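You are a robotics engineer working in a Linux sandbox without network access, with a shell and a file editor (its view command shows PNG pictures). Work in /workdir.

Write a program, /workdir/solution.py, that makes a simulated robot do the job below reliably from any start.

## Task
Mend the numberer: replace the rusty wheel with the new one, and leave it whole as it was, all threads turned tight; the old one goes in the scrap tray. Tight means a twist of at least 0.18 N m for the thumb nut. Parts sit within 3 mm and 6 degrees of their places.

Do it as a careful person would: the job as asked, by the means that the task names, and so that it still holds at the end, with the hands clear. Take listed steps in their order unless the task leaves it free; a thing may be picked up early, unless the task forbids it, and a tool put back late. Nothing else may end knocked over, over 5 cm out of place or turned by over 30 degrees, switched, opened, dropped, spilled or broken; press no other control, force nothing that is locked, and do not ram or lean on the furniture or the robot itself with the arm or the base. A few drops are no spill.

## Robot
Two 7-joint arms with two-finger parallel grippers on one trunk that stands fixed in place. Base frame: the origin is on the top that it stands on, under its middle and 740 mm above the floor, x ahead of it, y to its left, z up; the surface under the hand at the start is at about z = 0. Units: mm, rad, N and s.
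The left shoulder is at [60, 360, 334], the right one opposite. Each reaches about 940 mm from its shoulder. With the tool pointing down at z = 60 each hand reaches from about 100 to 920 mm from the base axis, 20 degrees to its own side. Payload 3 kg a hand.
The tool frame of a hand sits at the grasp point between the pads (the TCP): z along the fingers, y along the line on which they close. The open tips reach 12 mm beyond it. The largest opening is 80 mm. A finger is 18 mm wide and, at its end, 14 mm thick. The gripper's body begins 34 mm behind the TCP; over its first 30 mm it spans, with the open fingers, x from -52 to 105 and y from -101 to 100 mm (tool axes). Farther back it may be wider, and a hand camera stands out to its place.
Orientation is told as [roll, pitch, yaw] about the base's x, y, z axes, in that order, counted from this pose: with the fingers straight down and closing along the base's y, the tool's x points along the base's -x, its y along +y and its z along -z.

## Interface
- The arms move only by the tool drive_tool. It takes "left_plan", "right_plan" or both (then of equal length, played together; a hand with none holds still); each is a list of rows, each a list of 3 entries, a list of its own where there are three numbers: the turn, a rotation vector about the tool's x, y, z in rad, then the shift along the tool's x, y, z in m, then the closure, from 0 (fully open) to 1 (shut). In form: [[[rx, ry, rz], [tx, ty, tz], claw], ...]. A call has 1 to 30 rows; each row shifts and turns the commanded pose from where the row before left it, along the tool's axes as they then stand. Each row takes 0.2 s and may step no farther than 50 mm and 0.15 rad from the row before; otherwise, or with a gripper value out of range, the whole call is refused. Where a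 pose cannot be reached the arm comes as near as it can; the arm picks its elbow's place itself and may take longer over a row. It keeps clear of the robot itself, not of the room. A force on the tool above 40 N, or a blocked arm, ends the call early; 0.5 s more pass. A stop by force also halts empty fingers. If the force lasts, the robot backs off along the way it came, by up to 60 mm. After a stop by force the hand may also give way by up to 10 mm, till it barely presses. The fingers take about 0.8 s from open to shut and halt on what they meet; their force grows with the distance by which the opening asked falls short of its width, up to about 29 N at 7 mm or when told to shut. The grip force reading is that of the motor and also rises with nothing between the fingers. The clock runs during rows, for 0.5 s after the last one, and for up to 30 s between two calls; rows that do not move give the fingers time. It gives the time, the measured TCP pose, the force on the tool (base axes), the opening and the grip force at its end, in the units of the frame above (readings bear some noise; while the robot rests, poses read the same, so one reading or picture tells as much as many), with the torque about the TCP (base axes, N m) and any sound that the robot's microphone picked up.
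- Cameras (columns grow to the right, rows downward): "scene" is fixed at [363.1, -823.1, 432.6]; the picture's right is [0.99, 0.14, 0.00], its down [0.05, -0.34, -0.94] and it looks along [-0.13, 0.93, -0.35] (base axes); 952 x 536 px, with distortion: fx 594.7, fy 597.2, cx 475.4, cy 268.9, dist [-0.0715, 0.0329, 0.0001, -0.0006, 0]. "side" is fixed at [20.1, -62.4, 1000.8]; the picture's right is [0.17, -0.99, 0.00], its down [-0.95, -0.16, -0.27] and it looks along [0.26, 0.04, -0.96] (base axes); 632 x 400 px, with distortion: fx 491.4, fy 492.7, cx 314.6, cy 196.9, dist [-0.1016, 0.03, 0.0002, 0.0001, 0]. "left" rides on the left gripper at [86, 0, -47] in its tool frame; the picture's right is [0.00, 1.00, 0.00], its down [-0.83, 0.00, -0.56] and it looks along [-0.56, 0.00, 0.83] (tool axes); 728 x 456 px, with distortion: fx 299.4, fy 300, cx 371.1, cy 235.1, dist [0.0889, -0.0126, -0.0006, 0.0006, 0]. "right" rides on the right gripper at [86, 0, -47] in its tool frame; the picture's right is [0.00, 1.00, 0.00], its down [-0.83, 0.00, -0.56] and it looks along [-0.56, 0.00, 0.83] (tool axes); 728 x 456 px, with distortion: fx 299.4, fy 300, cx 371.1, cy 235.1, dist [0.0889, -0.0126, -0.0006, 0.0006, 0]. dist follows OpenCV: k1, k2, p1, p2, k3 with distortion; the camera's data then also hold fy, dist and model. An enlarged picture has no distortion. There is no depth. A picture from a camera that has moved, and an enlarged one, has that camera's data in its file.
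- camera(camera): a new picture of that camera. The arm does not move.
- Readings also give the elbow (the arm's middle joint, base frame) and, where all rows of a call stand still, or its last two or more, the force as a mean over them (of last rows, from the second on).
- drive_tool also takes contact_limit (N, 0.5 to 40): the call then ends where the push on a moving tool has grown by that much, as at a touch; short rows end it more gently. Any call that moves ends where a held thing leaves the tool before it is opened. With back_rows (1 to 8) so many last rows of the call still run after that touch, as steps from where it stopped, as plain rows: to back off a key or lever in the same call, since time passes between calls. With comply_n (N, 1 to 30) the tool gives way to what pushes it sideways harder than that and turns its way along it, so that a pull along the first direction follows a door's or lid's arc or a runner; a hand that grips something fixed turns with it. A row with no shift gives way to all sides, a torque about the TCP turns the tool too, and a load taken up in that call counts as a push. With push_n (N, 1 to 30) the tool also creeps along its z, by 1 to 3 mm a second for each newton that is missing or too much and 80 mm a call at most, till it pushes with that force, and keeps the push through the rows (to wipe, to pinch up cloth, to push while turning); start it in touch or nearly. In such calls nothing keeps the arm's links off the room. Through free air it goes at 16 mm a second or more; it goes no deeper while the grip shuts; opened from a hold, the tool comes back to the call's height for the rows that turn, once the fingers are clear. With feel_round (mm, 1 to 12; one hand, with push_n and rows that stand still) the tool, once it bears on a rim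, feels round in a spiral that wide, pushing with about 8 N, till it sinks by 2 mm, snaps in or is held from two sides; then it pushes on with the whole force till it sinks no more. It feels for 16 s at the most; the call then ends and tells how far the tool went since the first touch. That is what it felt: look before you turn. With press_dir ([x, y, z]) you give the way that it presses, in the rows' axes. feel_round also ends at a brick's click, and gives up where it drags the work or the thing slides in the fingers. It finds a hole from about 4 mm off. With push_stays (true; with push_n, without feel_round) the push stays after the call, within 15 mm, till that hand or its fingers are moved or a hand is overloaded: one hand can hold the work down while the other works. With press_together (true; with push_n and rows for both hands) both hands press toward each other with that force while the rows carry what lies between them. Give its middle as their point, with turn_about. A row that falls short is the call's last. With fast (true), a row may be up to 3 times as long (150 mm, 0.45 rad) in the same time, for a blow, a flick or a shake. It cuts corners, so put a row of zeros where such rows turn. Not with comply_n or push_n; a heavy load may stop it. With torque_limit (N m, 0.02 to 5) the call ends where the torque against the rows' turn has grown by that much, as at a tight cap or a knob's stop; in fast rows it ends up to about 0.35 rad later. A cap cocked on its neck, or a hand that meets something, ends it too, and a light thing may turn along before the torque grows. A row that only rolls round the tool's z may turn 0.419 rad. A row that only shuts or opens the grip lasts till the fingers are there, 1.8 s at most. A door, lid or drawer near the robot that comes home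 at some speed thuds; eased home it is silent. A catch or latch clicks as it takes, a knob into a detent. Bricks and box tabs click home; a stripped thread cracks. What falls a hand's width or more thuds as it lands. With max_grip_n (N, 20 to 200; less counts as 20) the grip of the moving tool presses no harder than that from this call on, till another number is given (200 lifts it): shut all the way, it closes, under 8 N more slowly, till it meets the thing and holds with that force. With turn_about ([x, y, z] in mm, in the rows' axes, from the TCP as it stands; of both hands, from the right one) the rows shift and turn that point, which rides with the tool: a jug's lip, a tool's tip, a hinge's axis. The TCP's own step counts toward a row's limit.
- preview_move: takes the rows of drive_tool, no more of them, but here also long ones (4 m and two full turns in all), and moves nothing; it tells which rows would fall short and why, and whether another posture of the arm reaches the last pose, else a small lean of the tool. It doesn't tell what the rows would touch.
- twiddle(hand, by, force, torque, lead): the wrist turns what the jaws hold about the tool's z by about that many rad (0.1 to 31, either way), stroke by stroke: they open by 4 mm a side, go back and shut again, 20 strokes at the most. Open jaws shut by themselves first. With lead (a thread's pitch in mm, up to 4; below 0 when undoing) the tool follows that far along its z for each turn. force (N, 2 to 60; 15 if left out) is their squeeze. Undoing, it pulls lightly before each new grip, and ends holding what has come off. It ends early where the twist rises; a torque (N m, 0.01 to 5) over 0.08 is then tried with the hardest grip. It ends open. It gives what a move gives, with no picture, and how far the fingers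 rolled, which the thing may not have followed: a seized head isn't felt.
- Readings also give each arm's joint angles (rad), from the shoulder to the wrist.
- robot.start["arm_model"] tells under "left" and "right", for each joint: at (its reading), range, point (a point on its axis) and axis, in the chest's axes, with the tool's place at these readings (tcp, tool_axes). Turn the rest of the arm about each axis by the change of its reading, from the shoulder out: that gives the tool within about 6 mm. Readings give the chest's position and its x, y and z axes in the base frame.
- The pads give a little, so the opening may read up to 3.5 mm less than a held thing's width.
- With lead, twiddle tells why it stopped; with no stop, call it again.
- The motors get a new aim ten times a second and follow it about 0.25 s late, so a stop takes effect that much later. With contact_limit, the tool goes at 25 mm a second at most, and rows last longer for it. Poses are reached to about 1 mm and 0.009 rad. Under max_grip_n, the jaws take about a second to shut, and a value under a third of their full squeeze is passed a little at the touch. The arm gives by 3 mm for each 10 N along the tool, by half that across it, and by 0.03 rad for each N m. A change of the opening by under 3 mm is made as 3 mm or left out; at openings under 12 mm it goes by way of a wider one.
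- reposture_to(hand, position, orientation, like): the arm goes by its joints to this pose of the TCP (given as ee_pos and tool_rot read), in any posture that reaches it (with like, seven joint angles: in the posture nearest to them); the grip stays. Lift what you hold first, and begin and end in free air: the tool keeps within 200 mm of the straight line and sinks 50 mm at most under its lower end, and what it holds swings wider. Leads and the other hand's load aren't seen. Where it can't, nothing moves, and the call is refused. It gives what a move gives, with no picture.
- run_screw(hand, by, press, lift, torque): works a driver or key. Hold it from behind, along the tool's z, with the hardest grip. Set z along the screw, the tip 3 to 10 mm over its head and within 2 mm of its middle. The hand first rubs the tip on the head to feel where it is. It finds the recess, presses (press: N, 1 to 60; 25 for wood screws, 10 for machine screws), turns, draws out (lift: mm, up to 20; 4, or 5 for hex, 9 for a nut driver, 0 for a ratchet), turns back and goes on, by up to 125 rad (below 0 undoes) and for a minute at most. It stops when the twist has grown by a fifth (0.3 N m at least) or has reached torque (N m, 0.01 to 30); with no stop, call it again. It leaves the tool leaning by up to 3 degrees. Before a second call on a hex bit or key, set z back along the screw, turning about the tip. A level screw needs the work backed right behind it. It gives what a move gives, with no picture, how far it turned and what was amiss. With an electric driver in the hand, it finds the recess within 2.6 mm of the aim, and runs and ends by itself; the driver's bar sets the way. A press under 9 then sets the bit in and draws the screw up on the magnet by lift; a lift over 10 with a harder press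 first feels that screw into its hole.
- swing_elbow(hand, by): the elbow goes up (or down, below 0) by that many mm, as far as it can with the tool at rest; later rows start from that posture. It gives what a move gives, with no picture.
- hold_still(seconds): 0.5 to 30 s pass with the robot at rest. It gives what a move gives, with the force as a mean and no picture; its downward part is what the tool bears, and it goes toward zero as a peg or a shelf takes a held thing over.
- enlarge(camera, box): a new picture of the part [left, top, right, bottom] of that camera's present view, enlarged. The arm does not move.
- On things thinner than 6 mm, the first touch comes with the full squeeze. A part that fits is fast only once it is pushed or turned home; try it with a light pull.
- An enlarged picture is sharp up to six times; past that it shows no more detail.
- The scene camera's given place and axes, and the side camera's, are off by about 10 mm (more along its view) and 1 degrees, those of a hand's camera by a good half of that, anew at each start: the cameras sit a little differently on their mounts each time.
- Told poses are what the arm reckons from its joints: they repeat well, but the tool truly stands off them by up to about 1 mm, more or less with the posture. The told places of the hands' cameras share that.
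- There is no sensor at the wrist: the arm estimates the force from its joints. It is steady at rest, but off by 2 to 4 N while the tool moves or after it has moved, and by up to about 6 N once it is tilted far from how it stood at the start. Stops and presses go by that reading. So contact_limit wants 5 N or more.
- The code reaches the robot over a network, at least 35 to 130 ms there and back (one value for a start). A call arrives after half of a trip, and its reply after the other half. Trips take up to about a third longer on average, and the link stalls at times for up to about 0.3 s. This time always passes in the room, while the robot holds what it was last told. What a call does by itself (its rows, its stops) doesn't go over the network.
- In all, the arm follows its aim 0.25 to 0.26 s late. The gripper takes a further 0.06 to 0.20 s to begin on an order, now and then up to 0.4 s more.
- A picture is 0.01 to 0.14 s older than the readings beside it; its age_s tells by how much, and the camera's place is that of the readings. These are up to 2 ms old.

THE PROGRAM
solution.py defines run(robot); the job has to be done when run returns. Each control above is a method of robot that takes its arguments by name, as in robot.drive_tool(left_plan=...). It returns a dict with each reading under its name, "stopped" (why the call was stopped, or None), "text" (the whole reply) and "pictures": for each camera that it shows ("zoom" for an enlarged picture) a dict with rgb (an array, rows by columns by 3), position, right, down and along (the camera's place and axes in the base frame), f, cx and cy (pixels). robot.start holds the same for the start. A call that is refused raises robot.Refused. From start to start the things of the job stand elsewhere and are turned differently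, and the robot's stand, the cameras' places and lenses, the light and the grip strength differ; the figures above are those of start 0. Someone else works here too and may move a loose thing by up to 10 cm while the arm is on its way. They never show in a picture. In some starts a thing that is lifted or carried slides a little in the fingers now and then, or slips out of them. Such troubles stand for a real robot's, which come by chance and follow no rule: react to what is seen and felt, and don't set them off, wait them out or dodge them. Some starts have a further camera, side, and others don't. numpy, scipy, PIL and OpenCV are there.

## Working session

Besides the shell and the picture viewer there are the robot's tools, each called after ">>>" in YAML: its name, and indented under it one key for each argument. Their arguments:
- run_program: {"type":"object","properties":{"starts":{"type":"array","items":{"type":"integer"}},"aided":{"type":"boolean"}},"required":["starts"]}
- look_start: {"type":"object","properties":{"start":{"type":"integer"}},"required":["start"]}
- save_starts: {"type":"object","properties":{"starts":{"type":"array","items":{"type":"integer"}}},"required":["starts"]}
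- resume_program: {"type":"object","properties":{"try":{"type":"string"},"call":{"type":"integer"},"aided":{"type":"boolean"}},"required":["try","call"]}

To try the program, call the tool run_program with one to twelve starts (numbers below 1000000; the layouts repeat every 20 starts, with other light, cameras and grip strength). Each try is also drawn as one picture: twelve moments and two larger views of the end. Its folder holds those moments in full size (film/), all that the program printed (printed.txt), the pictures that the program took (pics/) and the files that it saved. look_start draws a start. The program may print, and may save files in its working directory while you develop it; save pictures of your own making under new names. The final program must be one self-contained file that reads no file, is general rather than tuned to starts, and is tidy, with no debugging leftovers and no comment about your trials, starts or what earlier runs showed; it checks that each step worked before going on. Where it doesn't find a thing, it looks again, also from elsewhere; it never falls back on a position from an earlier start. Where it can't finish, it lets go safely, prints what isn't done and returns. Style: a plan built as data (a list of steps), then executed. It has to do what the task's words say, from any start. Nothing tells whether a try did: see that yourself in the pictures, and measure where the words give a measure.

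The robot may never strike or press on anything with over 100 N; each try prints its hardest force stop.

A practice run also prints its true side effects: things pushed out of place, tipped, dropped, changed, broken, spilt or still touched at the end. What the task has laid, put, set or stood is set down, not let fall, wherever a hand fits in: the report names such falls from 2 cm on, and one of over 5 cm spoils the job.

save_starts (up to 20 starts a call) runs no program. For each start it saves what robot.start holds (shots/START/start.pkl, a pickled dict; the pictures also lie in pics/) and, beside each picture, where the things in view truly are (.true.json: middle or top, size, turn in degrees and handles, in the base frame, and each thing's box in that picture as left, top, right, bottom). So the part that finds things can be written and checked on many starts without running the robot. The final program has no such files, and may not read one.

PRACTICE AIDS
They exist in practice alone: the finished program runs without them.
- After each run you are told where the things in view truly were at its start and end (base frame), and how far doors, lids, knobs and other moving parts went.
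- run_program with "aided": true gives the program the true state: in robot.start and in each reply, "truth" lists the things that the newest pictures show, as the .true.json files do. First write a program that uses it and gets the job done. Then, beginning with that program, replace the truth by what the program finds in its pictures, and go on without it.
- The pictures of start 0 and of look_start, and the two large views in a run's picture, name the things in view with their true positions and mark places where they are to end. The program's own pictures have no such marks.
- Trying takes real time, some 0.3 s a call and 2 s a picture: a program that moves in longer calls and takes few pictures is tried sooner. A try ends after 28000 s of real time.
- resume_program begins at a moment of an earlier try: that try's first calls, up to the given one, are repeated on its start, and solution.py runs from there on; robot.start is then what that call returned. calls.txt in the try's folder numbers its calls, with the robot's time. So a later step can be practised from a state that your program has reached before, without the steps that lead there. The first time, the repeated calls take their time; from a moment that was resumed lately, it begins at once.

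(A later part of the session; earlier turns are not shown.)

```bash
cd /workdir/dev; cat src/d_eyes.py
```

```text
# ---------------------------------------------------------------- digits

def arc(y, radius, start=0, end=360, tall=1.0):
    angles = np.radians(np.linspace(start, end, 18))
    return list(zip(radius * np.cos(angles), y + tall * radius * np.sin(angles)))


def drawn(stroke):
    """A digit's stroke (mm) as a picture with 4 pixels to the mm."""
    picture = np.zeros((96, 56), np.uint8)
    cv2.polylines(picture, [np.rint(np.multiply(stroke, 8) + (27.5, 47.5)).astype(np.int32)], False, 255, 11)
    return cv2.GaussianBlur(cv2.resize(picture.astype(np.float32), (28, 48), interpolation=cv2.INTER_AREA), (0, 0), 1)


NINE = arc(1.9, 2.55, -20, 340) + [(0.9, -2.6), (-1.7, -4.8)]
DIGITS = [drawn(stroke) for stroke in (
    arc(0, 2.5, tall=1.75),
    [(-1.7, 2.7), (0.2, 4.7), (0.2, -4.5)],
    arc(2.3, 2.35, 170, -40) + [(-2.6, -4.5), (2.6, -4.5)],
    arc(2.25, 2.2, 150, -90) + arc(-2.2, 2.45, 90, -155),
    [(1.2, -4.5), (1.2, 4.7), (-2.8, -1.8), (2.6, -1.8)],
    [(2.2, 4.2), (-1.9, 4.2)] + arc(-2, 2.55, 135, -150),
    np.negative(NINE),
    [(-2.5, 4.4), (2.5, 4.4), (-0.8, -4.5)],
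    arc(2.3, 2.1, -90, 270) + arc(-2.15, 2.45, 90, 450),
    NINE)]
FACE = np.stack(np.meshgrid(23.0, np.arange(-6.625, 6.7, 0.25), np.arange(0.525, 8.3, 0.25)), -1)[:, 0]


def facing_flats(view, place, others):
    """The flats of a wheel that show well: number, how squarely they are seen, and their picture."""
    for k in range(10):
        points = carry(place, carry(pose(yaw=k * FLAT), FACE))
        sight = view.eye - points.mean((0, 1))
        square = sight @ matrix(chain(place, pose(yaw=k * FLAT)))[:3, 0] / np.linalg.norm(sight)
        if square > 0.42 and view.shows(points[4::9, 4::8].reshape(-1, 3), others).all():
            yield k, square, view.colours(points)


def digit_shift(flats):
    """By how many digits the flats' print is ahead of their numbers, or None if that is unclear."""
    scores, weight = np.zeros(10), 1e-6
    for k, square, picture in flats:
        grey = np.sqrt(picture.mean(-1)).astype(np.float32)
        scores += square * np.roll([cv2.matchTemplate(grey, d, cv2.TM_CCOEFF_NORMED).max() for d in DIGITS], -k)
        weight += square
    second, best = np.sort(scores)[-2:] / weight
    return int(scores.argmax()) if best > 0.4 and best > second + 0.1 else None


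def rustiness(colours):
    red, _, blue = np.median(colours.reshape(-1, 3), 0)
    return math.log((red + 2) / (blue + 2))


# ---------------------------------------------------------------- finding things

SURE = 0.52                          # the share of a shape's edges that has to show
LEVEL = (4, 4, 0.4, 0.003, 0.003, 0.2)           # how far a fit may change a pose
SEATED = (1.5, 1.5, 1.5, 0.003, 0.003, 0.2)
FREE = (4, 4, 4, 0.1, 0.1, 0.2)
TIPPED = (4, 4, 4, 0.2, 0.2, 0.2)
TIPS = [(roll, 0) for roll in (0.3, 0.6, 1.0, math.pi / 2, 2.1, 2.5, 2.85)] + [(0, 0.25), (0, 0.5)]
MOUNT_SPREAD = (6, 6, 6, 10, 10, 10)


def crossings(a, b):
    """The points that both views show, placed where their rays cross."""
    sift = cv2.SIFT_create(contrastThreshold=0.02)
    (keys_a, marks_a), (keys_b, marks_b) = (
        sift.detectAndCompute(cv2.cvtColor(view.rgb, cv2.COLOR_RGB2GRAY), None) for view in (a, b))
    pairs = cv2.BFMatcher(crossCheck=True).match(marks_a, marks_b)
    u, v = a.rays([keys_a[p.queryIdx].pt for p in pairs]), b.rays([keys_b[p.trainIdx].pt for p in pairs])
    normal = np.cross(u, v)
    size = np.linalg.norm(normal, axis=1) + 1e-9
    depth = (np.cross(b.eye - a.eye, v) * normal).sum(1) / size ** 2
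    return (a.eye + u * depth[:, None])[(np.abs(normal @ (b.eye - a.eye)) < 4 * size) & (depth > 150)]


def is_red(view):
    return view.rgb[..., 0] > 1.7 * view.rgb[..., 1] + 8


class Eyes:
    """Finds things with the camera on the hand."""

    def __init__(self, hand, room):
        self.hand, self.room = hand, room
        self.mount, self.rust_limit = np.zeros(6), None
        picture = hand.robot.start["pictures"][hand.side]
        self.lens, self.bulge = View(picture, hand.pose, hand.width, self.mount), picture["dist"][0]

    def view(self, point=None, half=0.0):
        """A new picture: all of it, or enlarged to reach half (mm) from the point."""
        lens = self.lens
        middle = reach = lens.size / 2
        if point is not None:
            twin = carry(chain(lens.hand_pose, inverse(self.hand.pose)), point)
            flat = (lens.project(twin, self.mount) - lens.centre) / lens.f
            reach = reach * np.clip(half * lens.scale(twin) / reach[1], 0.17, 1)
            middle = np.clip(lens.centre + lens.f * flat * (1 + self.bulge * flat @ flat), reach, lens.size - reach)
        box = [int(v) for v in (*(middle - reach), *(middle + reach))]
        picture = self.hand.robot.enlarge(camera=self.hand.side, box=box)["pictures"]["zoom"]
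        return View(picture, self.hand.pose, self.hand.width, self.mount)

    def covers(self, without=(), margin=0.0):
        """All that can stand between the camera and a thing."""
        boxes, load = self.room.boxes(without), self.hand.load
        if load and load not in without:
            boxes.append((chain(self.hand.pose, load.held), load.kind.low, load.kind.high))
        return [([block(low, high, margin)], place) for place, low, high in boxes]

    def find_leaflet(self, a, b):
        """The leaflet's box, from the print that lies on a slope; its unseen ends count in full."""
        a.mount = b.mount = self.mount
        points = crossings(a, b)
        points = points[(points[:, 2] > 15) & (points[:, 2] < 290)]
        page = points[:0]
        for yaw in np.arange(-1.3, 1.3, 0.015):
            foot = points @ [math.cos(yaw), math.sin(yaw), -1 / math.tan(LEAFLET_SLOPE)]
            page = max([page, *(points[np.abs(foot - f) < 4] for f in foot)], key=len)
        if len(page) < 20:
            return None
        normal = np.linalg.svd(page - page.mean(0), full_matrices=False)[2][2]
        turn = pose(yaw=math.atan(normal[1] / normal[0]))
        ahead, across, up = carry(inverse(turn), page).T
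        foot = np.median(ahead - up / math.tan(LEAFLET_SLOPE))
        (length, width), (right, left) = LEAFLET_SIZE, np.sort(across)[[1, -2]]
        return (chain(turn, pose(foot, lean=-LEAFLET_SLOPE)), (-8, left - width, -400), (length, right + width, 0))

    def find_numberer(self, view):
        covers, ring = self.covers(), np.c_[polygon(9, 12), np.zeros(12)]
        for peak in view.peaks(view.busy * ~is_red(view), 100, self.covers(margin=20))[:3]:
            close = self.view(peak[:3], 120)
            place, _ = close.match(NUMBERER_SHAPE, [chain(peak + pose(yaw=yaw), pose(-17))
                                                    for yaw in np.arange(0, TURN, 0.12)], 35, LEVEL, covers)
            for guess in (place, chain(place, pose(38, yaw=math.pi))):
                place, share = close.match(NUMBERER_SHAPE, [guess], 30, LEVEL, covers)
                nut, bridge = (np.median(close.colours(carry(place, ring + at))[:, 0])
                               for at in ((0, 0, NUT_SEAT + 16), (POST, 0, NUT_SEAT)))
                if share > SURE and nut < 0.8 * bridge:
                    return at_height(place, 0) * [1, 1, 1, 0, 0, 1]
        return None

    def find_tray(self, view):
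        covers, red = self.covers(["tray"]), is_red(view)
        for peak in view.peaks(red, 100, covers)[:1]:
            guesses = [peak + pose(yaw=yaw) for yaw in np.arange(0, math.pi, 0.1)]
            place, share = view.silhouette(red).match(TRAY_SHAPE, guesses, 35, LEVEL, covers)
            if share > SURE:
                return at_height(place, 0)
        return None

    def calibrate(self, views):
        """Fit the camera's mount and the numberer's place to views of it from all round."""
        rough, middle = self.room.numberer, (21, 0, NUT_SEAT)
        tower = [block((-25, -25, STACK_FOOT), (25, 25, 117)), block((0, -15, BRIDGE_SEAT), (60, 15, NUT_SEAT))]
        spread = np.r_[MOUNT_SPREAD, 10, 10, 0.5, 0.05, [0.25] * 3 * len(views)]

        def sightings(x):
            for view, wobble in zip(views, x[10:].reshape(-1, 3)):
                view.mount, numberer = x[:6], rough + pose(*(x[6:9] + wobble), yaw=x[9])
                nut = (NUT.shape, raised(numberer, NUT_SEAT))
                yield view, x[:6], BRIDGE.shape, raised(numberer, BRIDGE_SEAT), [nut]
                yield view, x[:6], *nut, []
                yield view, x[:6], BASE_SHAPE, numberer, [(tower, numberer)]

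        def slides(x):
            return [view.slide(shape, place, 36, others)
                    for view, _, shape, place, others in sightings(x) if shape is BRIDGE.shape]

        def misses(y, first, seen):
            point = carry(rough + pose(*y[6:]), middle)
            return np.concatenate([(y - first) / spread[:8]] + [
                (view.project(point, y[:6]) - pixel) / (0.7 * view.scale(point)) for view, pixel in zip(views, seen)])

        x = np.zeros(len(spread))
        along = np.eye(len(x))[2]
        for _ in range(2):
            x = max((x + z * along for z in range(-30, 31, 6)), key=lambda x: sum(score for score, _ in slides(x)))
            seen = [view.project(carry(at_height(slid, 0), middle)) for view, (_, slid) in zip(views, slides(x))]
            x[:8] = least_squares(misses, x[:8], loss="soft_l1", args=(x[:8].copy(), seen)).x
        x = settle(x, spread, sightings, (14, 10, 7, 5, 3, 3))
        shares = [view.agreement(*rest).mean() for view, _, *rest in sightings(x) if rest[0] is BRIDGE.shape]
        if min(shares) < 0.45 or np.mean(shares) < SURE:
            return None
        self.mount = x[:6]
        return at_height(rough + pose(*x[6:8], yaw=x[9]), 0)

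    def read_stack(self, views, wheels):
        """Note which of the wheels is rusty and how their digits stand."""
        covers = self.covers(wheels)
        flats = [[flat for view in views for flat in facing_flats(view, wheel.pose, covers)] for wheel in wheels]
        if not all(flats):
            return False
        rust = [rustiness(np.array([picture for _, _, picture in seen])) for seen in flats]
        shift = digit_shift(sum(flats, []))
        second, most = sorted(rust)[-2:]
        if shift is None or most < second + 0.2:
            return False
        self.rust_limit = (most + second) / 2
        for wheel, level in zip(wheels, rust):
            wheel.rusty = level > self.rust_limit
            wheel.seat[5] -= shift * FLAT
        return True

    def close_up(self, part, place, margin):
        return self.view(carry(place, part.kind.middle), 0.4 * (part.kind.high[0] - part.kind.low[0]) + margin + 21)

    def fit(self, view, part, place, turns, radius, spread):
        """The part's pose near that place, turned by any of the turns, and how surely it is there."""
        kind, covers, overturned = part.kind, self.covers([part], -0.5), part.overturned
        guesses = [part.turned(place, turn) for turn in (turns if kind is not NUT else [0])]
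        place, share = view.match(part.shape, guesses, radius, spread, covers)
        if place[2] < STACK_FOOT - 5 and kind is BRIDGE:         # only its holes tell its ends apart
            for _ in range(2):
                other_way = view.match(kind.shape, [part.turned(place, math.pi)], 3, spread, covers)
                place, share = max((place, share), other_way, key=lambda fit: fit[1])
        elif place[2] < STACK_FOOT - 5:
            other_way = view.match(kind.lying(not overturned), guesses, radius, spread, covers)
            if other_way[1] > share + 0.04:
                (place, share), overturned = other_way, not overturned
        face = view.colours(carry(place, np.c_[polygon(12 if kind is NUT else 19, 20), np.full(20, kind.middle[2])]))
        if kind is not BRIDGE and (rustiness(face) > self.rust_limit) != part.rusty:
            share = 0.0
        if share > SURE:
            part.overturned = overturned
        return place, share

    def fit_tipped(self, view, part, place, radius):
        """The pose of a part that leans on something or stands on its edge, and how surely it is there."""
        shape, covers = part.kind.shape, self.covers([part], -0.5)
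        points, middle = np.vstack([solid.points for solid in shape]), carry(place, part.kind.middle)
        fits = []
        for roll, lean in TIPS:
            guess = chain(pose(roll=roll, lean=lean), pose(*-part.kind.middle))
            height = place[2] - carry(guess, points)[:, 2].min()
            guesses = [chain(pose(*middle[:2], height, yaw=yaw), guess) for yaw in np.arange(0, TURN, 0.15)]
            fits.append(view.match(shape, guesses, radius, TIPPED, covers))
        return max(fits, key=lambda fit: fit[1])

    def sight(self, part, place, radius, spread=LEVEL):
        """The part's pose if it lies about as at that place, or else None."""
        view = self.close_up(part, place, radius)
        place, share = self.fit(view, part, place, np.arange(-4, 5) * 0.04, radius, spread)
        return place if share > SURE else None

    def on_spindle(self, part):
        """The pose of a part that has dropped back onto the spindle, or None."""
        home = self.room.home(part)
        levels = {WHEEL: (home[2], BRIDGE_SEAT - 1), BRIDGE: (home[2], 103), NUT: (home[2], THREAD_START)}[part.kind]
        view = self.close_up(part, at_height(home, levels[1]), 12)
        fits = [self.fit(view, part, at_height(home, z), part.kind.yaws, 4, FREE) for z in levels]
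        fits = [(share, place) for place, share in fits
                if share > SURE and apart(place, home) < 5 and place[2] > home[2] - 4]
        return max(fits, key=lambda fit: fit[0])[1] if fits else None

    def search(self, part, view):
        """Look closely at all that the view shows on the table, then on the base and in the tray."""
        room, kind = self.room, part.kind
        places = [(peak, 25) for peak in view.peaks(view.busy, 30, self.covers(margin=6))[:6]]
        places += [(chain(room.numberer, pose(18, z=BASE_TOP)), 60), (raised(room.tray, TRAY_FLOOR), 60)]
        for middle, radius in places:
            guess = chain(middle, pose(-kind.middle[0]))
            place, share = self.fit(self.close_up(part, guess, radius), part, guess, kind.yaws, radius, LEVEL)
            if share > SURE:
                return at_height(place, guess[2])
        return None

    def in_hand(self, part):
        """See how the part sits in the fingers now, and read its digits if they are unknown."""
        hand, kind, shape = self.hand, part.kind, part.shape
        expected = chain(hand.pose, part.held)
        view = self.view(carry(expected, kind.middle), 46)
        ahead, _, up = carry(part.held, kind.middle) - carry(inverse(hand.pose), view.eye)
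        ray = pose(lean=math.atan2(-up, ahead))

        def held(x):
            return chain(pose(*carry(ray, x[:3]), lean=x[3]), part.held)

        slid = chain(inverse(hand.pose), view.slide(shape, expected, 8, up=matrix(expected)[:3, 2])[1])
        across = carry(inverse(ray), (slid - part.held)[:3])[2]
        spread = (0.1, 0.3, 3, 0.005) if kind is NUT else (3, 0.5, 3, 0.06)     # the pads hide the nut's width
        x = settle((0, 0, across, 0), spread, lambda x: [(view, self.mount, shape, chain(hand.pose, held(x)), ())],
                   (14, 10, 7, 5, 3, 3))
        place = chain(hand.pose, held(x))
        agreement = view.agreement(shape, place)
        if agreement.sum() <= SURE * len(agreement):
            return False
        part.held = held(x)
        shift = digit_shift(facing_flats(view, place, ())) if part.unread and not part.overturned else None
        if shift is not None:
            part.held, part.unread = chain(part.held, pose(yaw=-shift * FLAT)), False
        return True
```

```bash
cd /workdir/dev; cat src/e_job.py
```

```text
# ---------------------------------------------------------------- finding a way

HANDOVER = pose(350, -20, 260, roll=-math.pi / 2, lean=-0.6)     # of the left hand
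RESTS = {"left": pose(480, 280, 540), "right": pose(360, -450, 550)}


class Mover(Hand):
    """A hand that finds its way through the room."""

    def __init__(self, robot, side, room):
        super().__init__(robot, side)
        outward = 1 if side == "left" else -1
        self.room = room
        self.mid_yaw = -1.7 * outward                # the middle of the wrist's range
        self.neutral = pose(350, 0, 330, lean=0.3, yaw=-0.8 * outward)
        self.rest = RESTS[side]
        self.other_hand = carry(RESTS["right" if side == "left" else "left"], [(0, 0, 60), (0, 0, 160), (0, 0, 260)])
        self.other_shoulder = self.arm.points[0] * [1, -1, 1] + [(0, 70, 0), (0, -70, 0), (0, 0, -100), (0, 0, -200)]

    def at(self, place, grip):
        """The hand's pose for a grip, or any other pose, that is given in the frame of a place."""
        return chain(place, grip, self.mid_yaw)

    def in_reach(self, way, margin=0.0):
        """Whether the arm can take all the poses, clear of the room and of the other arm."""
        for p in way:
            joints = self.arm.posture(p, margin)
            if joints is None or any((np.abs(p - bar) < [35, 35, 35, 0.3, 0.3, 0.3]).all() for bar in self.barred):
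                return False
            forearm = np.linspace(*self.arm.links(joints)[0][3:5], 7)
            if (self.room.clearance(forearm).min() < 80
                    or np.linalg.norm(self.other_shoulder - forearm[-1], axis=1).min() < 195
                    or np.linalg.norm(self.other_hand - carry(p, (0, 0, 240)), axis=1).min() < 185):
                return False
        return True

    def route(self, goal, need):
        """The poses of a level way from above or below the hand to above or below the goal, or None."""
        start, body = self.aim, hand_points(self.width, self.load)

        def room(*corners):
            return self.room.room_along(between(corners[0], corners, 15, 0.12), body)

        if not self.in_reach([goal], 0.08) or room(goal) < need:
            return None
        margins = [min(14, room(end) - 2) for end in (start, goal)]
        heights = sorted({start[2], goal[2], 70, 110, 150, 200, 260, 330, 400},
                         key=lambda z: (round(abs(z - start[2]) + abs(z - goal[2])), z if self.load else -z))
        for z in (z for z in heights if z >= min(start[2], goal[2])):
            a, b = at_height(start, z), at_height(goal, z)
            if (room(start, a) > margins[0] and room(b, goal) > margins[1]
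                    and (z == start[2] or self.in_reach(between(start, [a], 60, 1)))
                    and self.in_reach(between(b, [goal], 60, 1))):
                for corners in ([b], [np.r_[at_height(self.neutral, z)[:5], (a[5] + b[5]) / 2], b]):
                    way = between(a, corners, 80, 0.4)
                    if room(a, *corners) > np.clip(margins[1], 9, 14) and self.in_reach(way):
                        return [a, *way]
        return None

    def climb(self, goal):
        """Go straight up or down; high above the table joint by joint, lest the elbow swing out."""
        first, last = max(self.aim[2], 200), max(goal[2], 200)
        if abs(last - first) > 60:
            self.move(at_height(self.aim, first))
            self.glide(at_height(goal, last))
        self.move(goal)

    def visits(self, goals, need=20):
        """Go to each of the goals that can be reached, and that leave the hand that much room."""
        for goal in goals:
            way = self.route(goal, need)
            if way is not None:
                self.climb(way[0])
                for p in way[1:]:
                    self.reposture(p)
                self.climb(goal)
                yield goal

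    def travel(self, *goals, need=2):
        """Go to the first of the goals that can be reached."""
        if next(self.visits(goals, need), None) is None:
            self.barred.clear()
            raise Setback("there is no clear way for the hand")

    def look_down_at(self, place):
        """Go to where the camera is above that place, and the fingers are beside it."""
        lean = max(0.55, inverse(self.load.held)[4] if self.load else 0)
        stands = itertools.product((130, 100, 72), (170, 240), (-1.5, -1.9, -1.1, -2.3, -0.7, -0.3, -2.7, 0.1))
        self.travel(*(self.at(pose(*place[:2], yaw=yaw), pose(x, 0, z, lean=lean)) for x, z, yaw in stands), need=25)

    def retire(self):
        """Go out of the other hand's way; from the handover, open and draw back first."""
        if np.linalg.norm(self.aim[:3] - HANDOVER[:3]) < 45:
            self.jaws(WHEEL.opening)
            self.move(chain(self.aim, pose(z=50), self.aim[5]), step=12)
        if tilt(self.aim) > 1:
            self.glide(self.rest)
        elif apart(self.aim, self.rest) > 5:
            self.travel(self.rest)

    def best_grip(self, part, place, grips, need, lift=140):
        """The roomiest of the grips in which the arm can lift the part from that place, or None."""
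        body, options = hand_points(part.kind.opening), []
        for grip in grips:
            way = [raised(self.at(place, grip), dz) for dz in (0, 10, 25, 50, 90, 140)]
            room = self.room.room_along(way, body, [part], place[2])
            if room > need and self.in_reach([way[0], raised(way[0], lift)], 0.15):
                options.append((3 * abs(way[0][5] - self.mid_yaw) + 12 * abs(grip[4]) - 3 * min(room, 15), grip))
        return min(options, key=lambda option: option[0])[1] if options else None

    def close_on(self, part, grip):
        self.move(self.at(chain(part.pose, pose(z=20)), grip), step=20)
        if self.touch(self.at(part.pose, grip), 8) > 2.5:
            raise Blocked(f"the fingers met something above the {part.name}")
        if abs(self.jaws(0) - part.kind.width) > 2:
            raise Setback(f"the fingers did not close on the {part.name}")
        part.held = inverse(grip)
        part.held[[0, 2]] = chain(inverse(self.pose), part.pose)[[0, 2]]
        part.state, self.load = "held", part

    def unload(self):
        """Count the held part as lost until it has been seen again."""
        part, self.load = self.load, None
        part.pose, part.state = chain(self.pose, part.held), "lost"

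    def let_go(self, opening):
        self.unload()
        self.jaws(opening)
        self.move(raised(self.aim, 35), step=12)

    def set_down(self, place, doubt):
        """Lay the held part on the table, which it may meet sooner than expected by doubt (mm)."""
        goal = self.at(place, inverse(self.load.held))
        self.travel(raised(goal, 45))
        self.move(raised(goal, doubt + 14), step=15)
        if self.lower(goal[2] - 4, 6) > goal[2] + doubt:
            raise Blocked(f"something lies under the {self.load.name}")
        self.let_go(self.load.kind.opening)


# ---------------------------------------------------------------- the job

TIGHT = 0.3                          # N m asked of the wrist, well over the 0.18 needed
LOOKOUTS = [pose(400, 70, 400, lean=0.4), pose(400, -70, 400, lean=0.4),
            pose(340, -200, 400, lean=0.55), pose(480, -60, 400, lean=0.6),
            pose(480, 90, 400, lean=0.6), pose(340, 180, 400, lean=0.55), pose(250, 0, 400, lean=0.5)]
ROUND_THE_NUMBERER = [pose(z=240, lean=0.6), pose(z=145), pose(-45, 0, 130, lean=-0.2),
                      pose(0, 45, 130, lean=-0.2, yaw=-1.57), pose(z=145, yaw=-1.57), pose(z=145, yaw=-3.14),
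                      pose(z=200, lean=0.3, yaw=-3.6), pose(z=150, lean=LEAN, yaw=-2.2)]
PARKING = np.array([(x, y, 5.0) for x in range(160, 600, 25) for y in range(-350, 401, 25)])


class Job:
    """The steps of the job. Each goes on from the state that it finds, so it can be tried again."""

    def __init__(self, robot):
        self.wheels = [Part(f"wheel {k + 1}", WHEEL, pose(z=STACK_FOOT + k * WHEEL_HEIGHT, yaw=math.pi))
                       for k in range(WHEEL_COUNT)]
        self.bridge = Part("bridge", BRIDGE, pose(z=BRIDGE_SEAT))
        self.nut = Part("thumb nut", NUT, pose(z=NUT_SEAT))
        self.spare = Part("new wheel", WHEEL, None, "lost")
        self.room = Room([*self.wheels, self.bridge, self.nut, self.spare])
        self.hand, self.helper = Mover(robot, "left", self.room), Mover(robot, "right", self.room)
        self.eyes = Eyes(self.hand, self.room)
        self.overview = None
        self.retakes = 0

    # ---- taking and leaving

    def free_place(self, holder):
        """Where to lay a held part: with room round it, and so that a good grip can take it again."""
        room, part = self.room, holder.load
        kind, now = part.kind, inverse(part.held)
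        gaps = room.clearance(PARKING) - apart(kind.high, kind.middle)
        costs = [apart(point, room.numberer) - 0.8 * min(gap, 80)
                 - 2 * min(apart(point, self.helper.arm.points[0]), 330)
                 + 3 * max(point[1] - 100, 0) * (holder is self.helper) for point, gap in zip(PARKING, gaps)]
        options = sorted((cost + 25 * abs(turn), gap, *point[:2], turn)
                         for point, gap, cost in zip(PARKING, gaps, costs) for turn in FLAT * np.arange(-4, 6))
        for then, (least_gap, need) in itertools.product((part.good_grips, kind.grips), ((35, 15), (10, 6))):
            for _, _, x, y, turn in (option for option in options if option[1] > least_gap):
                place = chain(pose(x, y, yaw=room.home(part)[5] + turn), pose(-kind.middle[0]))
                if (holder.best_grip(part, place, [now], need) is not None
                        and self.hand.best_grip(part, place, then, need) is not None
                        and holder.route(raised(holder.at(place, now), 45), 2) is not None):
                    return place
        raise GiveUp("there is no free place on the table")

    def confirm(self, part, place):
        seen = self.eyes.sight(part, place, 10)
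        if seen is None:
            part.state = "lost"
            raise Setback(f"the {part.name} is not where it was")
        part.pose, part.state = at_height(seen, place[2]), "loose"

    def way_out(self, part):
        """The pose of shut fingers on top of a hemmed-in part, and the shift that takes it into the open."""
        hand, kind = self.hand, part.kind
        outline, body = np.vstack([solid.points for solid in part.shape]), hand_points(0)

        def room(way, points):
            return self.room.room_along(way, points, [part], part.pose[2])

        hemmed = min(room([part.pose], outline), 4) - 1
        touches = [hand.at(part.pose, chain(pose(kind.middle[0]), grip(k * TURN / 12, lean, z=kind.high[2] - 1)))
                   for lean in LEANS for k in range(12)]
        touches = [p for p in touches
                   if room([p, raised(p, 25), raised(p, 60)], body) > 3 and hand.in_reach([p, raised(p, 60)], 0.1)]
        for need, length in itertools.product((8, 3), (15, 30, 45, 60, 100)):
            for shift in (pose(*xy) for xy in polygon(length, 16)):
                steps = between(pose(), [shift], 8, 1)
                if room(part.pose + steps, outline) > hemmed:
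                    touch = next((p for p in touches
                                  if room(p + steps, body) > 3 and hand.in_reach([p + shift], 0.1)), None)
                    if touch is not None and hand.best_grip(part, part.pose + shift, kind.grips, need, 50) is not None:
                        return touch, shift
        return None

    def drag(self, part, touch, shift):
        hand = self.hand
        hand.jaws(0)
        hand.travel(raised(touch, 40))
        hand.move(raised(touch, 15))
        hand.lower(touch[2] - 4)
        part.state = "lost"
        hand.press(between(hand.aim, [hand.aim, hand.aim + shift], 5, 1))
        hand.rise(touch[2] + 50)
        self.locate(part)

    def choose_grip(self, part, need):
        """A grip on a loose part with that much room round it, a good one if possible; or None."""
        choices = (self.hand.best_grip(part, part.pose, grips, need, lift)
                   for grips, lift in ((part.good_grips, 140), (part.kind.grips, 140), (part.kind.grips, 50)))
        return next((choice for choice in choices if choice is not None), None)

    def pick(self, part):
        """Pick up a loose part, if need be after dragging it clear."""
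        hand = self.hand
        way = self.way_out(part) if self.choose_grip(part, 3) is None else None
        if way is not None:
            self.drag(part, *way)
        chosen = self.choose_grip(part, 3)
        chosen = self.choose_grip(part, -3) if chosen is None else chosen
        if chosen is None:
            part.state = "lost"
            raise Setback(f"there is no room to take the {part.name}")
        hand.jaws(part.kind.opening)
        hand.travel(raised(hand.at(part.pose, chosen), 35))
        self.confirm(part, part.pose)
        hand.close_on(part, chosen)
        hand.move(raised(hand.aim, 40), step=12)

    def lift_off(self, part):
        hand, grip = self.hand, part.kind.seat_grips[0]
        hover = at_height(hand.at(part.pose, grip), 150)
        hand.jaws(part.kind.opening)
        hand.travel(hover)
        hand.close_on(part, grip)
        if part.kind is NUT:
            part.state, hand.load = "askew", None
            if "come off" not in self.twirl(-31, lead=-PITCH):
                raise Setback("the thumb nut has not come off")
            part.state, hand.load, hand.opening = "held", part, 0
            hand.move(raised(hand.aim, 15), step=5)
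            self.unwind(hover)
        else:
            hand.move(raised(hand.aim, STUD_TIP + 4 - part.pose[2]), step=8)
            hand.move(raised(hand.aim, 22))

    def twirl(self, by, **options):
        """Turn the nut until the wrist tells of a stop."""
        stops = (self.hand.twiddle(by=by, force=20, **options) for _ in range(6))
        return next((stop for stop in stops if stop), "")

    def unwind(self, goal):
        """After turning the nut, lift the hand and bring the arm back to the goal's posture."""
        self.hand.move(at_height(self.hand.aim, 200))
        self.hand.reposture(at_height(goal, 200))

    def take(self, part):
        if part.state in ("seated", "askew"):
            self.lift_off(part)
        elif part.state == "loose":
            self.pick(part)

    def park(self, part):
        doubt = 6 if self.eyes.in_hand(part) else 26
        place = self.free_place(self.hand)
        self.hand.set_down(place, doubt)
        self.confirm(part, place)

    def turn_over(self, part):
        """Pass the held part to the right hand, which takes it from below and lays it down."""
        hand, helper, kind = self.hand, self.helper, part.kind
        hand.travel(HANDOVER)
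        self.eyes.in_hand(part)
        grip, across = kind.grips[0], inverse(part.held)[5] + (math.pi / 2 if kind is NUT else 2 * FLAT)
        part.pose = chain(chain(hand.pose, part.held), pose(z=kind.high[2], roll=math.pi, yaw=across + grip[5]))
        helper.jaws(kind.opening)
        helper.travel(helper.at(chain(part.pose, pose(z=70)), grip))
        helper.close_on(part, grip)
        part.overturned, hand.load = False, None
        part.held = chain(pose(lean=-0.5), part.held)    # to be laid down tipped, or the arm would be too cramped
        self.relieve_helper()
        self.locate(part)

    def relieve_helper(self):
        """Have the right hand lay down what it holds and go out of the way."""
        if self.helper.load:
            self.hand.retire()
            self.helper.set_down(self.free_place(self.helper), 20)
        self.helper.retire()

    def note_on_spindle(self, part, seen):
        """Record a part that has been seen on the spindle, at home or not."""
        home = self.room.home(part)
        turn = {WHEEL: wrap(seen[5] - home[5], FLAT), BRIDGE: wrap(seen[5] - home[5]), NUT: 0.0}[part.kind]
        if abs(seen[2] - home[2]) < 2.5 and abs(turn) < 0.1 and not part.unread:
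            part.state, part.pose = "seated", home
        else:
            part.state, part.pose = "askew", np.r_[seen[:3], 0, 0, home[5] + turn]

    def slip_on(self, part, seat):
        """Lower the held part over the spindle to its seat, feeling for the way where it rests."""
        hand = self.hand
        goal = hand.at(seat, inverse(part.held))
        tip = raised(goal, STUD_TIP - seat[2])
        hand.reposture(raised(tip, 24))
        hand.move(raised(tip, 5), step=10)
        play = 1.6 if part.kind is NUT else 6
        for _ in range(6):
            if hand.lower(goal[2] - 2, 8) < goal[2] + play or hand.feel(3) < goal[2] + play:
                return hand.pose[2] > goal[2] - 1.8 or hand.lower(goal[2] - 6, 8) > goal[2] - 5
            if apart(hand.aim, goal) > 4:
                hand.move(raised(hand.aim, 3), at_height(goal, hand.aim[2] + 3), step=4)
        return False

    # ---- the steps

    def clear_view(self):
        for hand, goal in ((self.helper, self.helper.rest), (self.hand, LOOKOUTS[0])):
            hand.move(at_height(hand.aim, 410))
            hand.reposture(hand.aim)
            hand.glide(goal)

    def survey(self):
        room, views = self.room, []
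        for _ in self.hand.visits(LOOKOUTS):
            room.place_numberer(None)
            views.append(self.eyes.view())
            if room.leaflet is None and len(views) > 1:
                self.overview = views[-2:]
                room.leaflet = self.eyes.find_leaflet(*self.overview)
            if room.leaflet is not None or len(views) > 3:
                place = self.eyes.find_numberer(views[-1])
                if place is not None:
                    room.place_numberer(place)
                    return
        raise Setback("the numberer is not in sight")

    def inspect(self):
        room, hand, eyes = self.room, self.hand, self.eyes
        if room.numberer is None:
            self.survey()
        views = [eyes.view(carry(room.numberer, (20, 0, 75)), 66)
                 for _ in hand.visits([hand.at(room.numberer, p) for p in ROUND_THE_NUMBERER])]
        place = eyes.calibrate(views) if len(views) > 4 else None
        if place is None:
            self.survey()
            raise Setback("the numberer could not be measured")
        room.place_numberer(place)
        room.leaflet = eyes.find_leaflet(*self.overview) or room.leaflet
        if not eyes.read_stack(views, self.wheels):
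            raise Setback("the wheels could not be told apart")
        room.place_numberer(place)
        self.spare.seat = next(wheel.seat for wheel in self.wheels if wheel.rusty)

    def locate(self, part):
        """Find a lost part again, on the spindle or wherever else it lies."""
        if part.state != "lost":
            return
        room, hand, eyes = self.room, self.hand, self.eyes
        part.unread = part.kind is WHEEL and not part.rusty
        if part.pose is not None and part.pose[2] > STACK_FOOT - 5:
            hand.travel(hand.at(room.numberer, pose(z=165, lean=0.5, yaw=-0.6)))
            seen = eyes.on_spindle(part)
            if seen is not None:
                return self.note_on_spindle(part, seen)
        if not hand.load:
            hand.jaws(80)
        for _ in hand.visits(sorted(LOOKOUTS, key=lambda p: apart(p, hand.aim))):
            view = eyes.view()
            tray = eyes.find_tray(view)
            room.tray = room.tray if tray is None else tray
            seen = eyes.search(part, view) if room.tray is not None else None
            if seen is not None:
                part.pose, part.state = seen, "loose"
                return
        raise Setback(f"the {part.name} is not in sight")

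    def lay_aside(self, part):
        self.locate(part)
        if part.state != "loose":
            self.take(part)
            self.park(part)

    def in_tray(self, part):
        x, y, z = carry(inverse(self.room.tray), carry(part.pose, part.kind.middle))
        return part.state == "loose" and abs(x) < 52 and abs(y) < 37 and z < 20

    def sight_tray(self):
        """Look at the tray, and tell whether it stands where it was thought to."""
        before = self.room.tray
        self.hand.look_down_at(before)
        seen = self.eyes.find_tray(self.eyes.view())
        self.room.tray = before if seen is None else seen
        return seen is not None and apart(seen, before) < 8 and abs(wrap(seen[5] - before[5], math.pi)) < 0.12

    def tray_pose(self, part):
        """The hand's pose for standing the held wheel on the tray's floor, tipped a little if it must be."""
        room, body = self.room, hand_points(54)
        rim = carry(part.held, np.c_[polygon(24, 20), np.zeros(20)])
        yaws = sorted(np.arange(-3, 1, 0.25), key=lambda yaw: abs(yaw - self.hand.aim[5]))
        for need, y, x, tip, yaw in itertools.product((12, 7), (0, -12, 12), (0, -22, 22), (0, 0.15, 0.3, -0.25), yaws):
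            goal = pose(lean=inverse(part.held)[4] - tip, yaw=yaw)
            points = carry(goal, rim)
            goal[:3] = carry(room.tray, (x, y, TRAY_FLOOR)) - [*points[:, :2].mean(0), points[:, 2].min()]
            if (room.room_along([raised(goal, dz) for dz in (8, 15, 30, 55)], body) > need
                    and self.hand.in_reach([goal, raised(goal, 60)], 0.2)):
                return goal
        raise Setback("the scrap tray is out of reach")

    def scrap(self, part):
        """Set the wheel down in the tray. If it has fallen in, try twice to take it up and do so after all."""
        self.locate(part)
        self.retakes += self.in_tray(part)
        if not self.in_tray(part) or self.retakes <= 2:
            self.take(part)
            self.lay_in_tray(part)
        part.state = "scrapped"

    def lay_in_tray(self, part):
        hand = self.hand
        if not any(self.sight_tray() for _ in range(4)):
            raise Setback("the scrap tray is not in sight")
        self.eyes.in_hand(part)
        goal = self.tray_pose(part)
        hand.travel(raised(goal, 40))
        if hand.lower(goal[2] - 4, 6) > goal[2] + 6:
            raise Setback("the wheel met the tray's rim")
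        hand.let_go(54)
        self.confirm(part, np.r_[part.pose[:2], TRAY_FLOOR, 0, 0, part.pose[5]])
        self.sight_tray()
        if not self.in_tray(part):
            raise Setback("the rusty wheel lies outside the tray")

    def ready_for_seat(self, part):
        """Whether the part is held the right way round for its seat."""
        now = matrix(inverse(part.held))
        return not part.unread and not part.overturned and any(
            Rotation.from_matrix(now[:3, :3].T @ matrix(grip)[:3, :3]).magnitude() < 0.1
            and np.linalg.norm(now[:3, 3] - grip[:3]) < 5 for grip in part.kind.seat_grips)

    def seat_of(self, part):
        home = self.room.home(part)
        return np.r_[home[:2], THREAD_START, 0, 0, home[5] + part.held[5]] if part.kind is NUT else home

    def fit(self, part):
        hand = self.hand
        self.locate(part)
        if part.state == "seated":
            return
        for _ in range(5):
            self.take(part)
            if part.overturned and tilt(part.held) < 0.1:
                self.turn_over(part)
                continue
            if self.ready_for_seat(part):
                hand.travel(hand.at(at_height(self.seat_of(part), STUD_TIP + 24), inverse(part.held)))
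                if self.eyes.in_hand(part) and self.ready_for_seat(part):
                    break
            self.park(part)
        else:
            raise Setback(f"the {part.name} could not be taken the right way round")
        hover = hand.aim
        if not self.slip_on(part, self.seat_of(part)):
            hand.move(at_height(hand.aim, hover[2]), step=8)
            self.park(part)
            raise Setback(f"the {part.name} did not go onto the spindle")
        if part.kind is NUT:
            part.state, part.pose, hand.load = "lost", self.room.home(part), None
            self.twirl(31, lead=PITCH, torque=0.1)
            hand.jaws(NUT.opening)
            self.unwind(hover)
        else:
            hand.let_go(part.kind.opening)
        hand.move(at_height(hand.aim, 150))
        seen = self.eyes.sight(part, self.room.home(part), 3, SEATED)
        if seen is not None:
            self.note_on_spindle(part, seen)
        if part.state != "seated":
            raise Setback(f"the {part.name} does not sit in its place")

    def tighten(self, nut):
        hand = self.hand
        self.fit(nut)
        goal = hand.at(nut.pose, NUT.seat_grips[0])
        hand.jaws(NUT.opening)
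        hand.travel(raised(goal, 35))
        hand.move(raised(goal, 13))
        hand.lower(goal[2])
        stop = self.twirl(4, torque=TIGHT)
        hand.jaws(NUT.opening)
        self.unwind(goal)
        slipped_at = re.search(r"at about ([\d.]+) N m", stop)
        if "rose to the torque" not in stop and not (slipped_at and float(slipped_at[1]) > 0.22):
            raise Setback("the thumb nut is not tight yet")
        hand.travel(hand.neutral)

    # ---- carrying out a plan

    def back_off(self):
        """After a setback, bring the hands into free air."""
        for hand in (self.hand, self.helper):
            if hand.load and hand.width < hand.load.kind.width - 8:
                hand.unload()
        self.relieve_helper()
        hand = self.hand
        if not hand.load and hand.width < 40:
            hand.jaws(44)
        elif not hand.load and hand.opening < hand.width:
            hand.jaws(hand.width + 12)
        if hand.aim[2] < 180:
            hand.rise(180)

    def take_stock(self):
        """See whether the loose parts still lie where they were left, and find those that do not."""
        for part in self.room.parts:
            if part.state == "loose":
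                self.hand.look_down_at(part.pose)
                with contextlib.suppress(Setback):
                    self.confirm(part, part.pose)
                self.locate(part)

    def attempt(self, step, *parts):
        troubles = []
        while len(troubles) < 12:
            try:
                if troubles:
                    self.back_off()
                    if isinstance(troubles[-1], Blocked):
                        self.take_stock()
                if len(troubles) > 1:
                    self.hand.travel(self.hand.neutral)
                return step(*parts)
            except (Setback, self.hand.robot.Refused) as trouble:
                troubles.append(trouble)
                print(f"Again, as {trouble}.")
        raise GiveUp(troubles[-1])

    def carry_out(self, plan):
        for number, (_, step, *parts) in enumerate(plan):
            try:
                self.attempt(step, *parts)
            except GiveUp as trouble:
                print(f"Not done, as {trouble}:", "; ".join(words for words, *_ in plan[number:]))
                self.stand_down()
                return False
        return True

    def stand_down(self):
        """Put down what the hand holds, and move it clear as far as that is possible."""
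        for step in (self.back_off, lambda: self.hand.load and self.park(self.hand.load), self.back_off):
            with contextlib.suppress(Setback, GiveUp, self.hand.robot.Refused):
                step()


def preparation(job):
    return [("clear the view", job.clear_view),
            ("find the numberer", job.survey),
            ("measure it and find its rusty wheel", job.inspect),
            ("find the new wheel and the scrap tray, to begin the repair", job.locate, job.spare)]


def repair(job):
    level = next(k for k, wheel in enumerate(job.wheels) if wheel.rusty)
    above = [*job.wheels[level + 1:], job.bridge, job.nut]
    return [*((f"take off the {part.name}", job.lay_aside, part) for part in reversed(above)),
            ("scrap the rusty wheel", job.scrap, job.wheels[level]),
            *((f"put on the {part.name}", job.fit, part) for part in (job.spare, *above)),
            ("tighten the thumb nut", job.tighten, job.nut)]


def run(robot):
    job = Job(robot)
    if job.carry_out(preparation(job)) and job.carry_out(repair(job)):
        print("Done: the numberer is mended and the rusty wheel lies in the scrap tray.")
```

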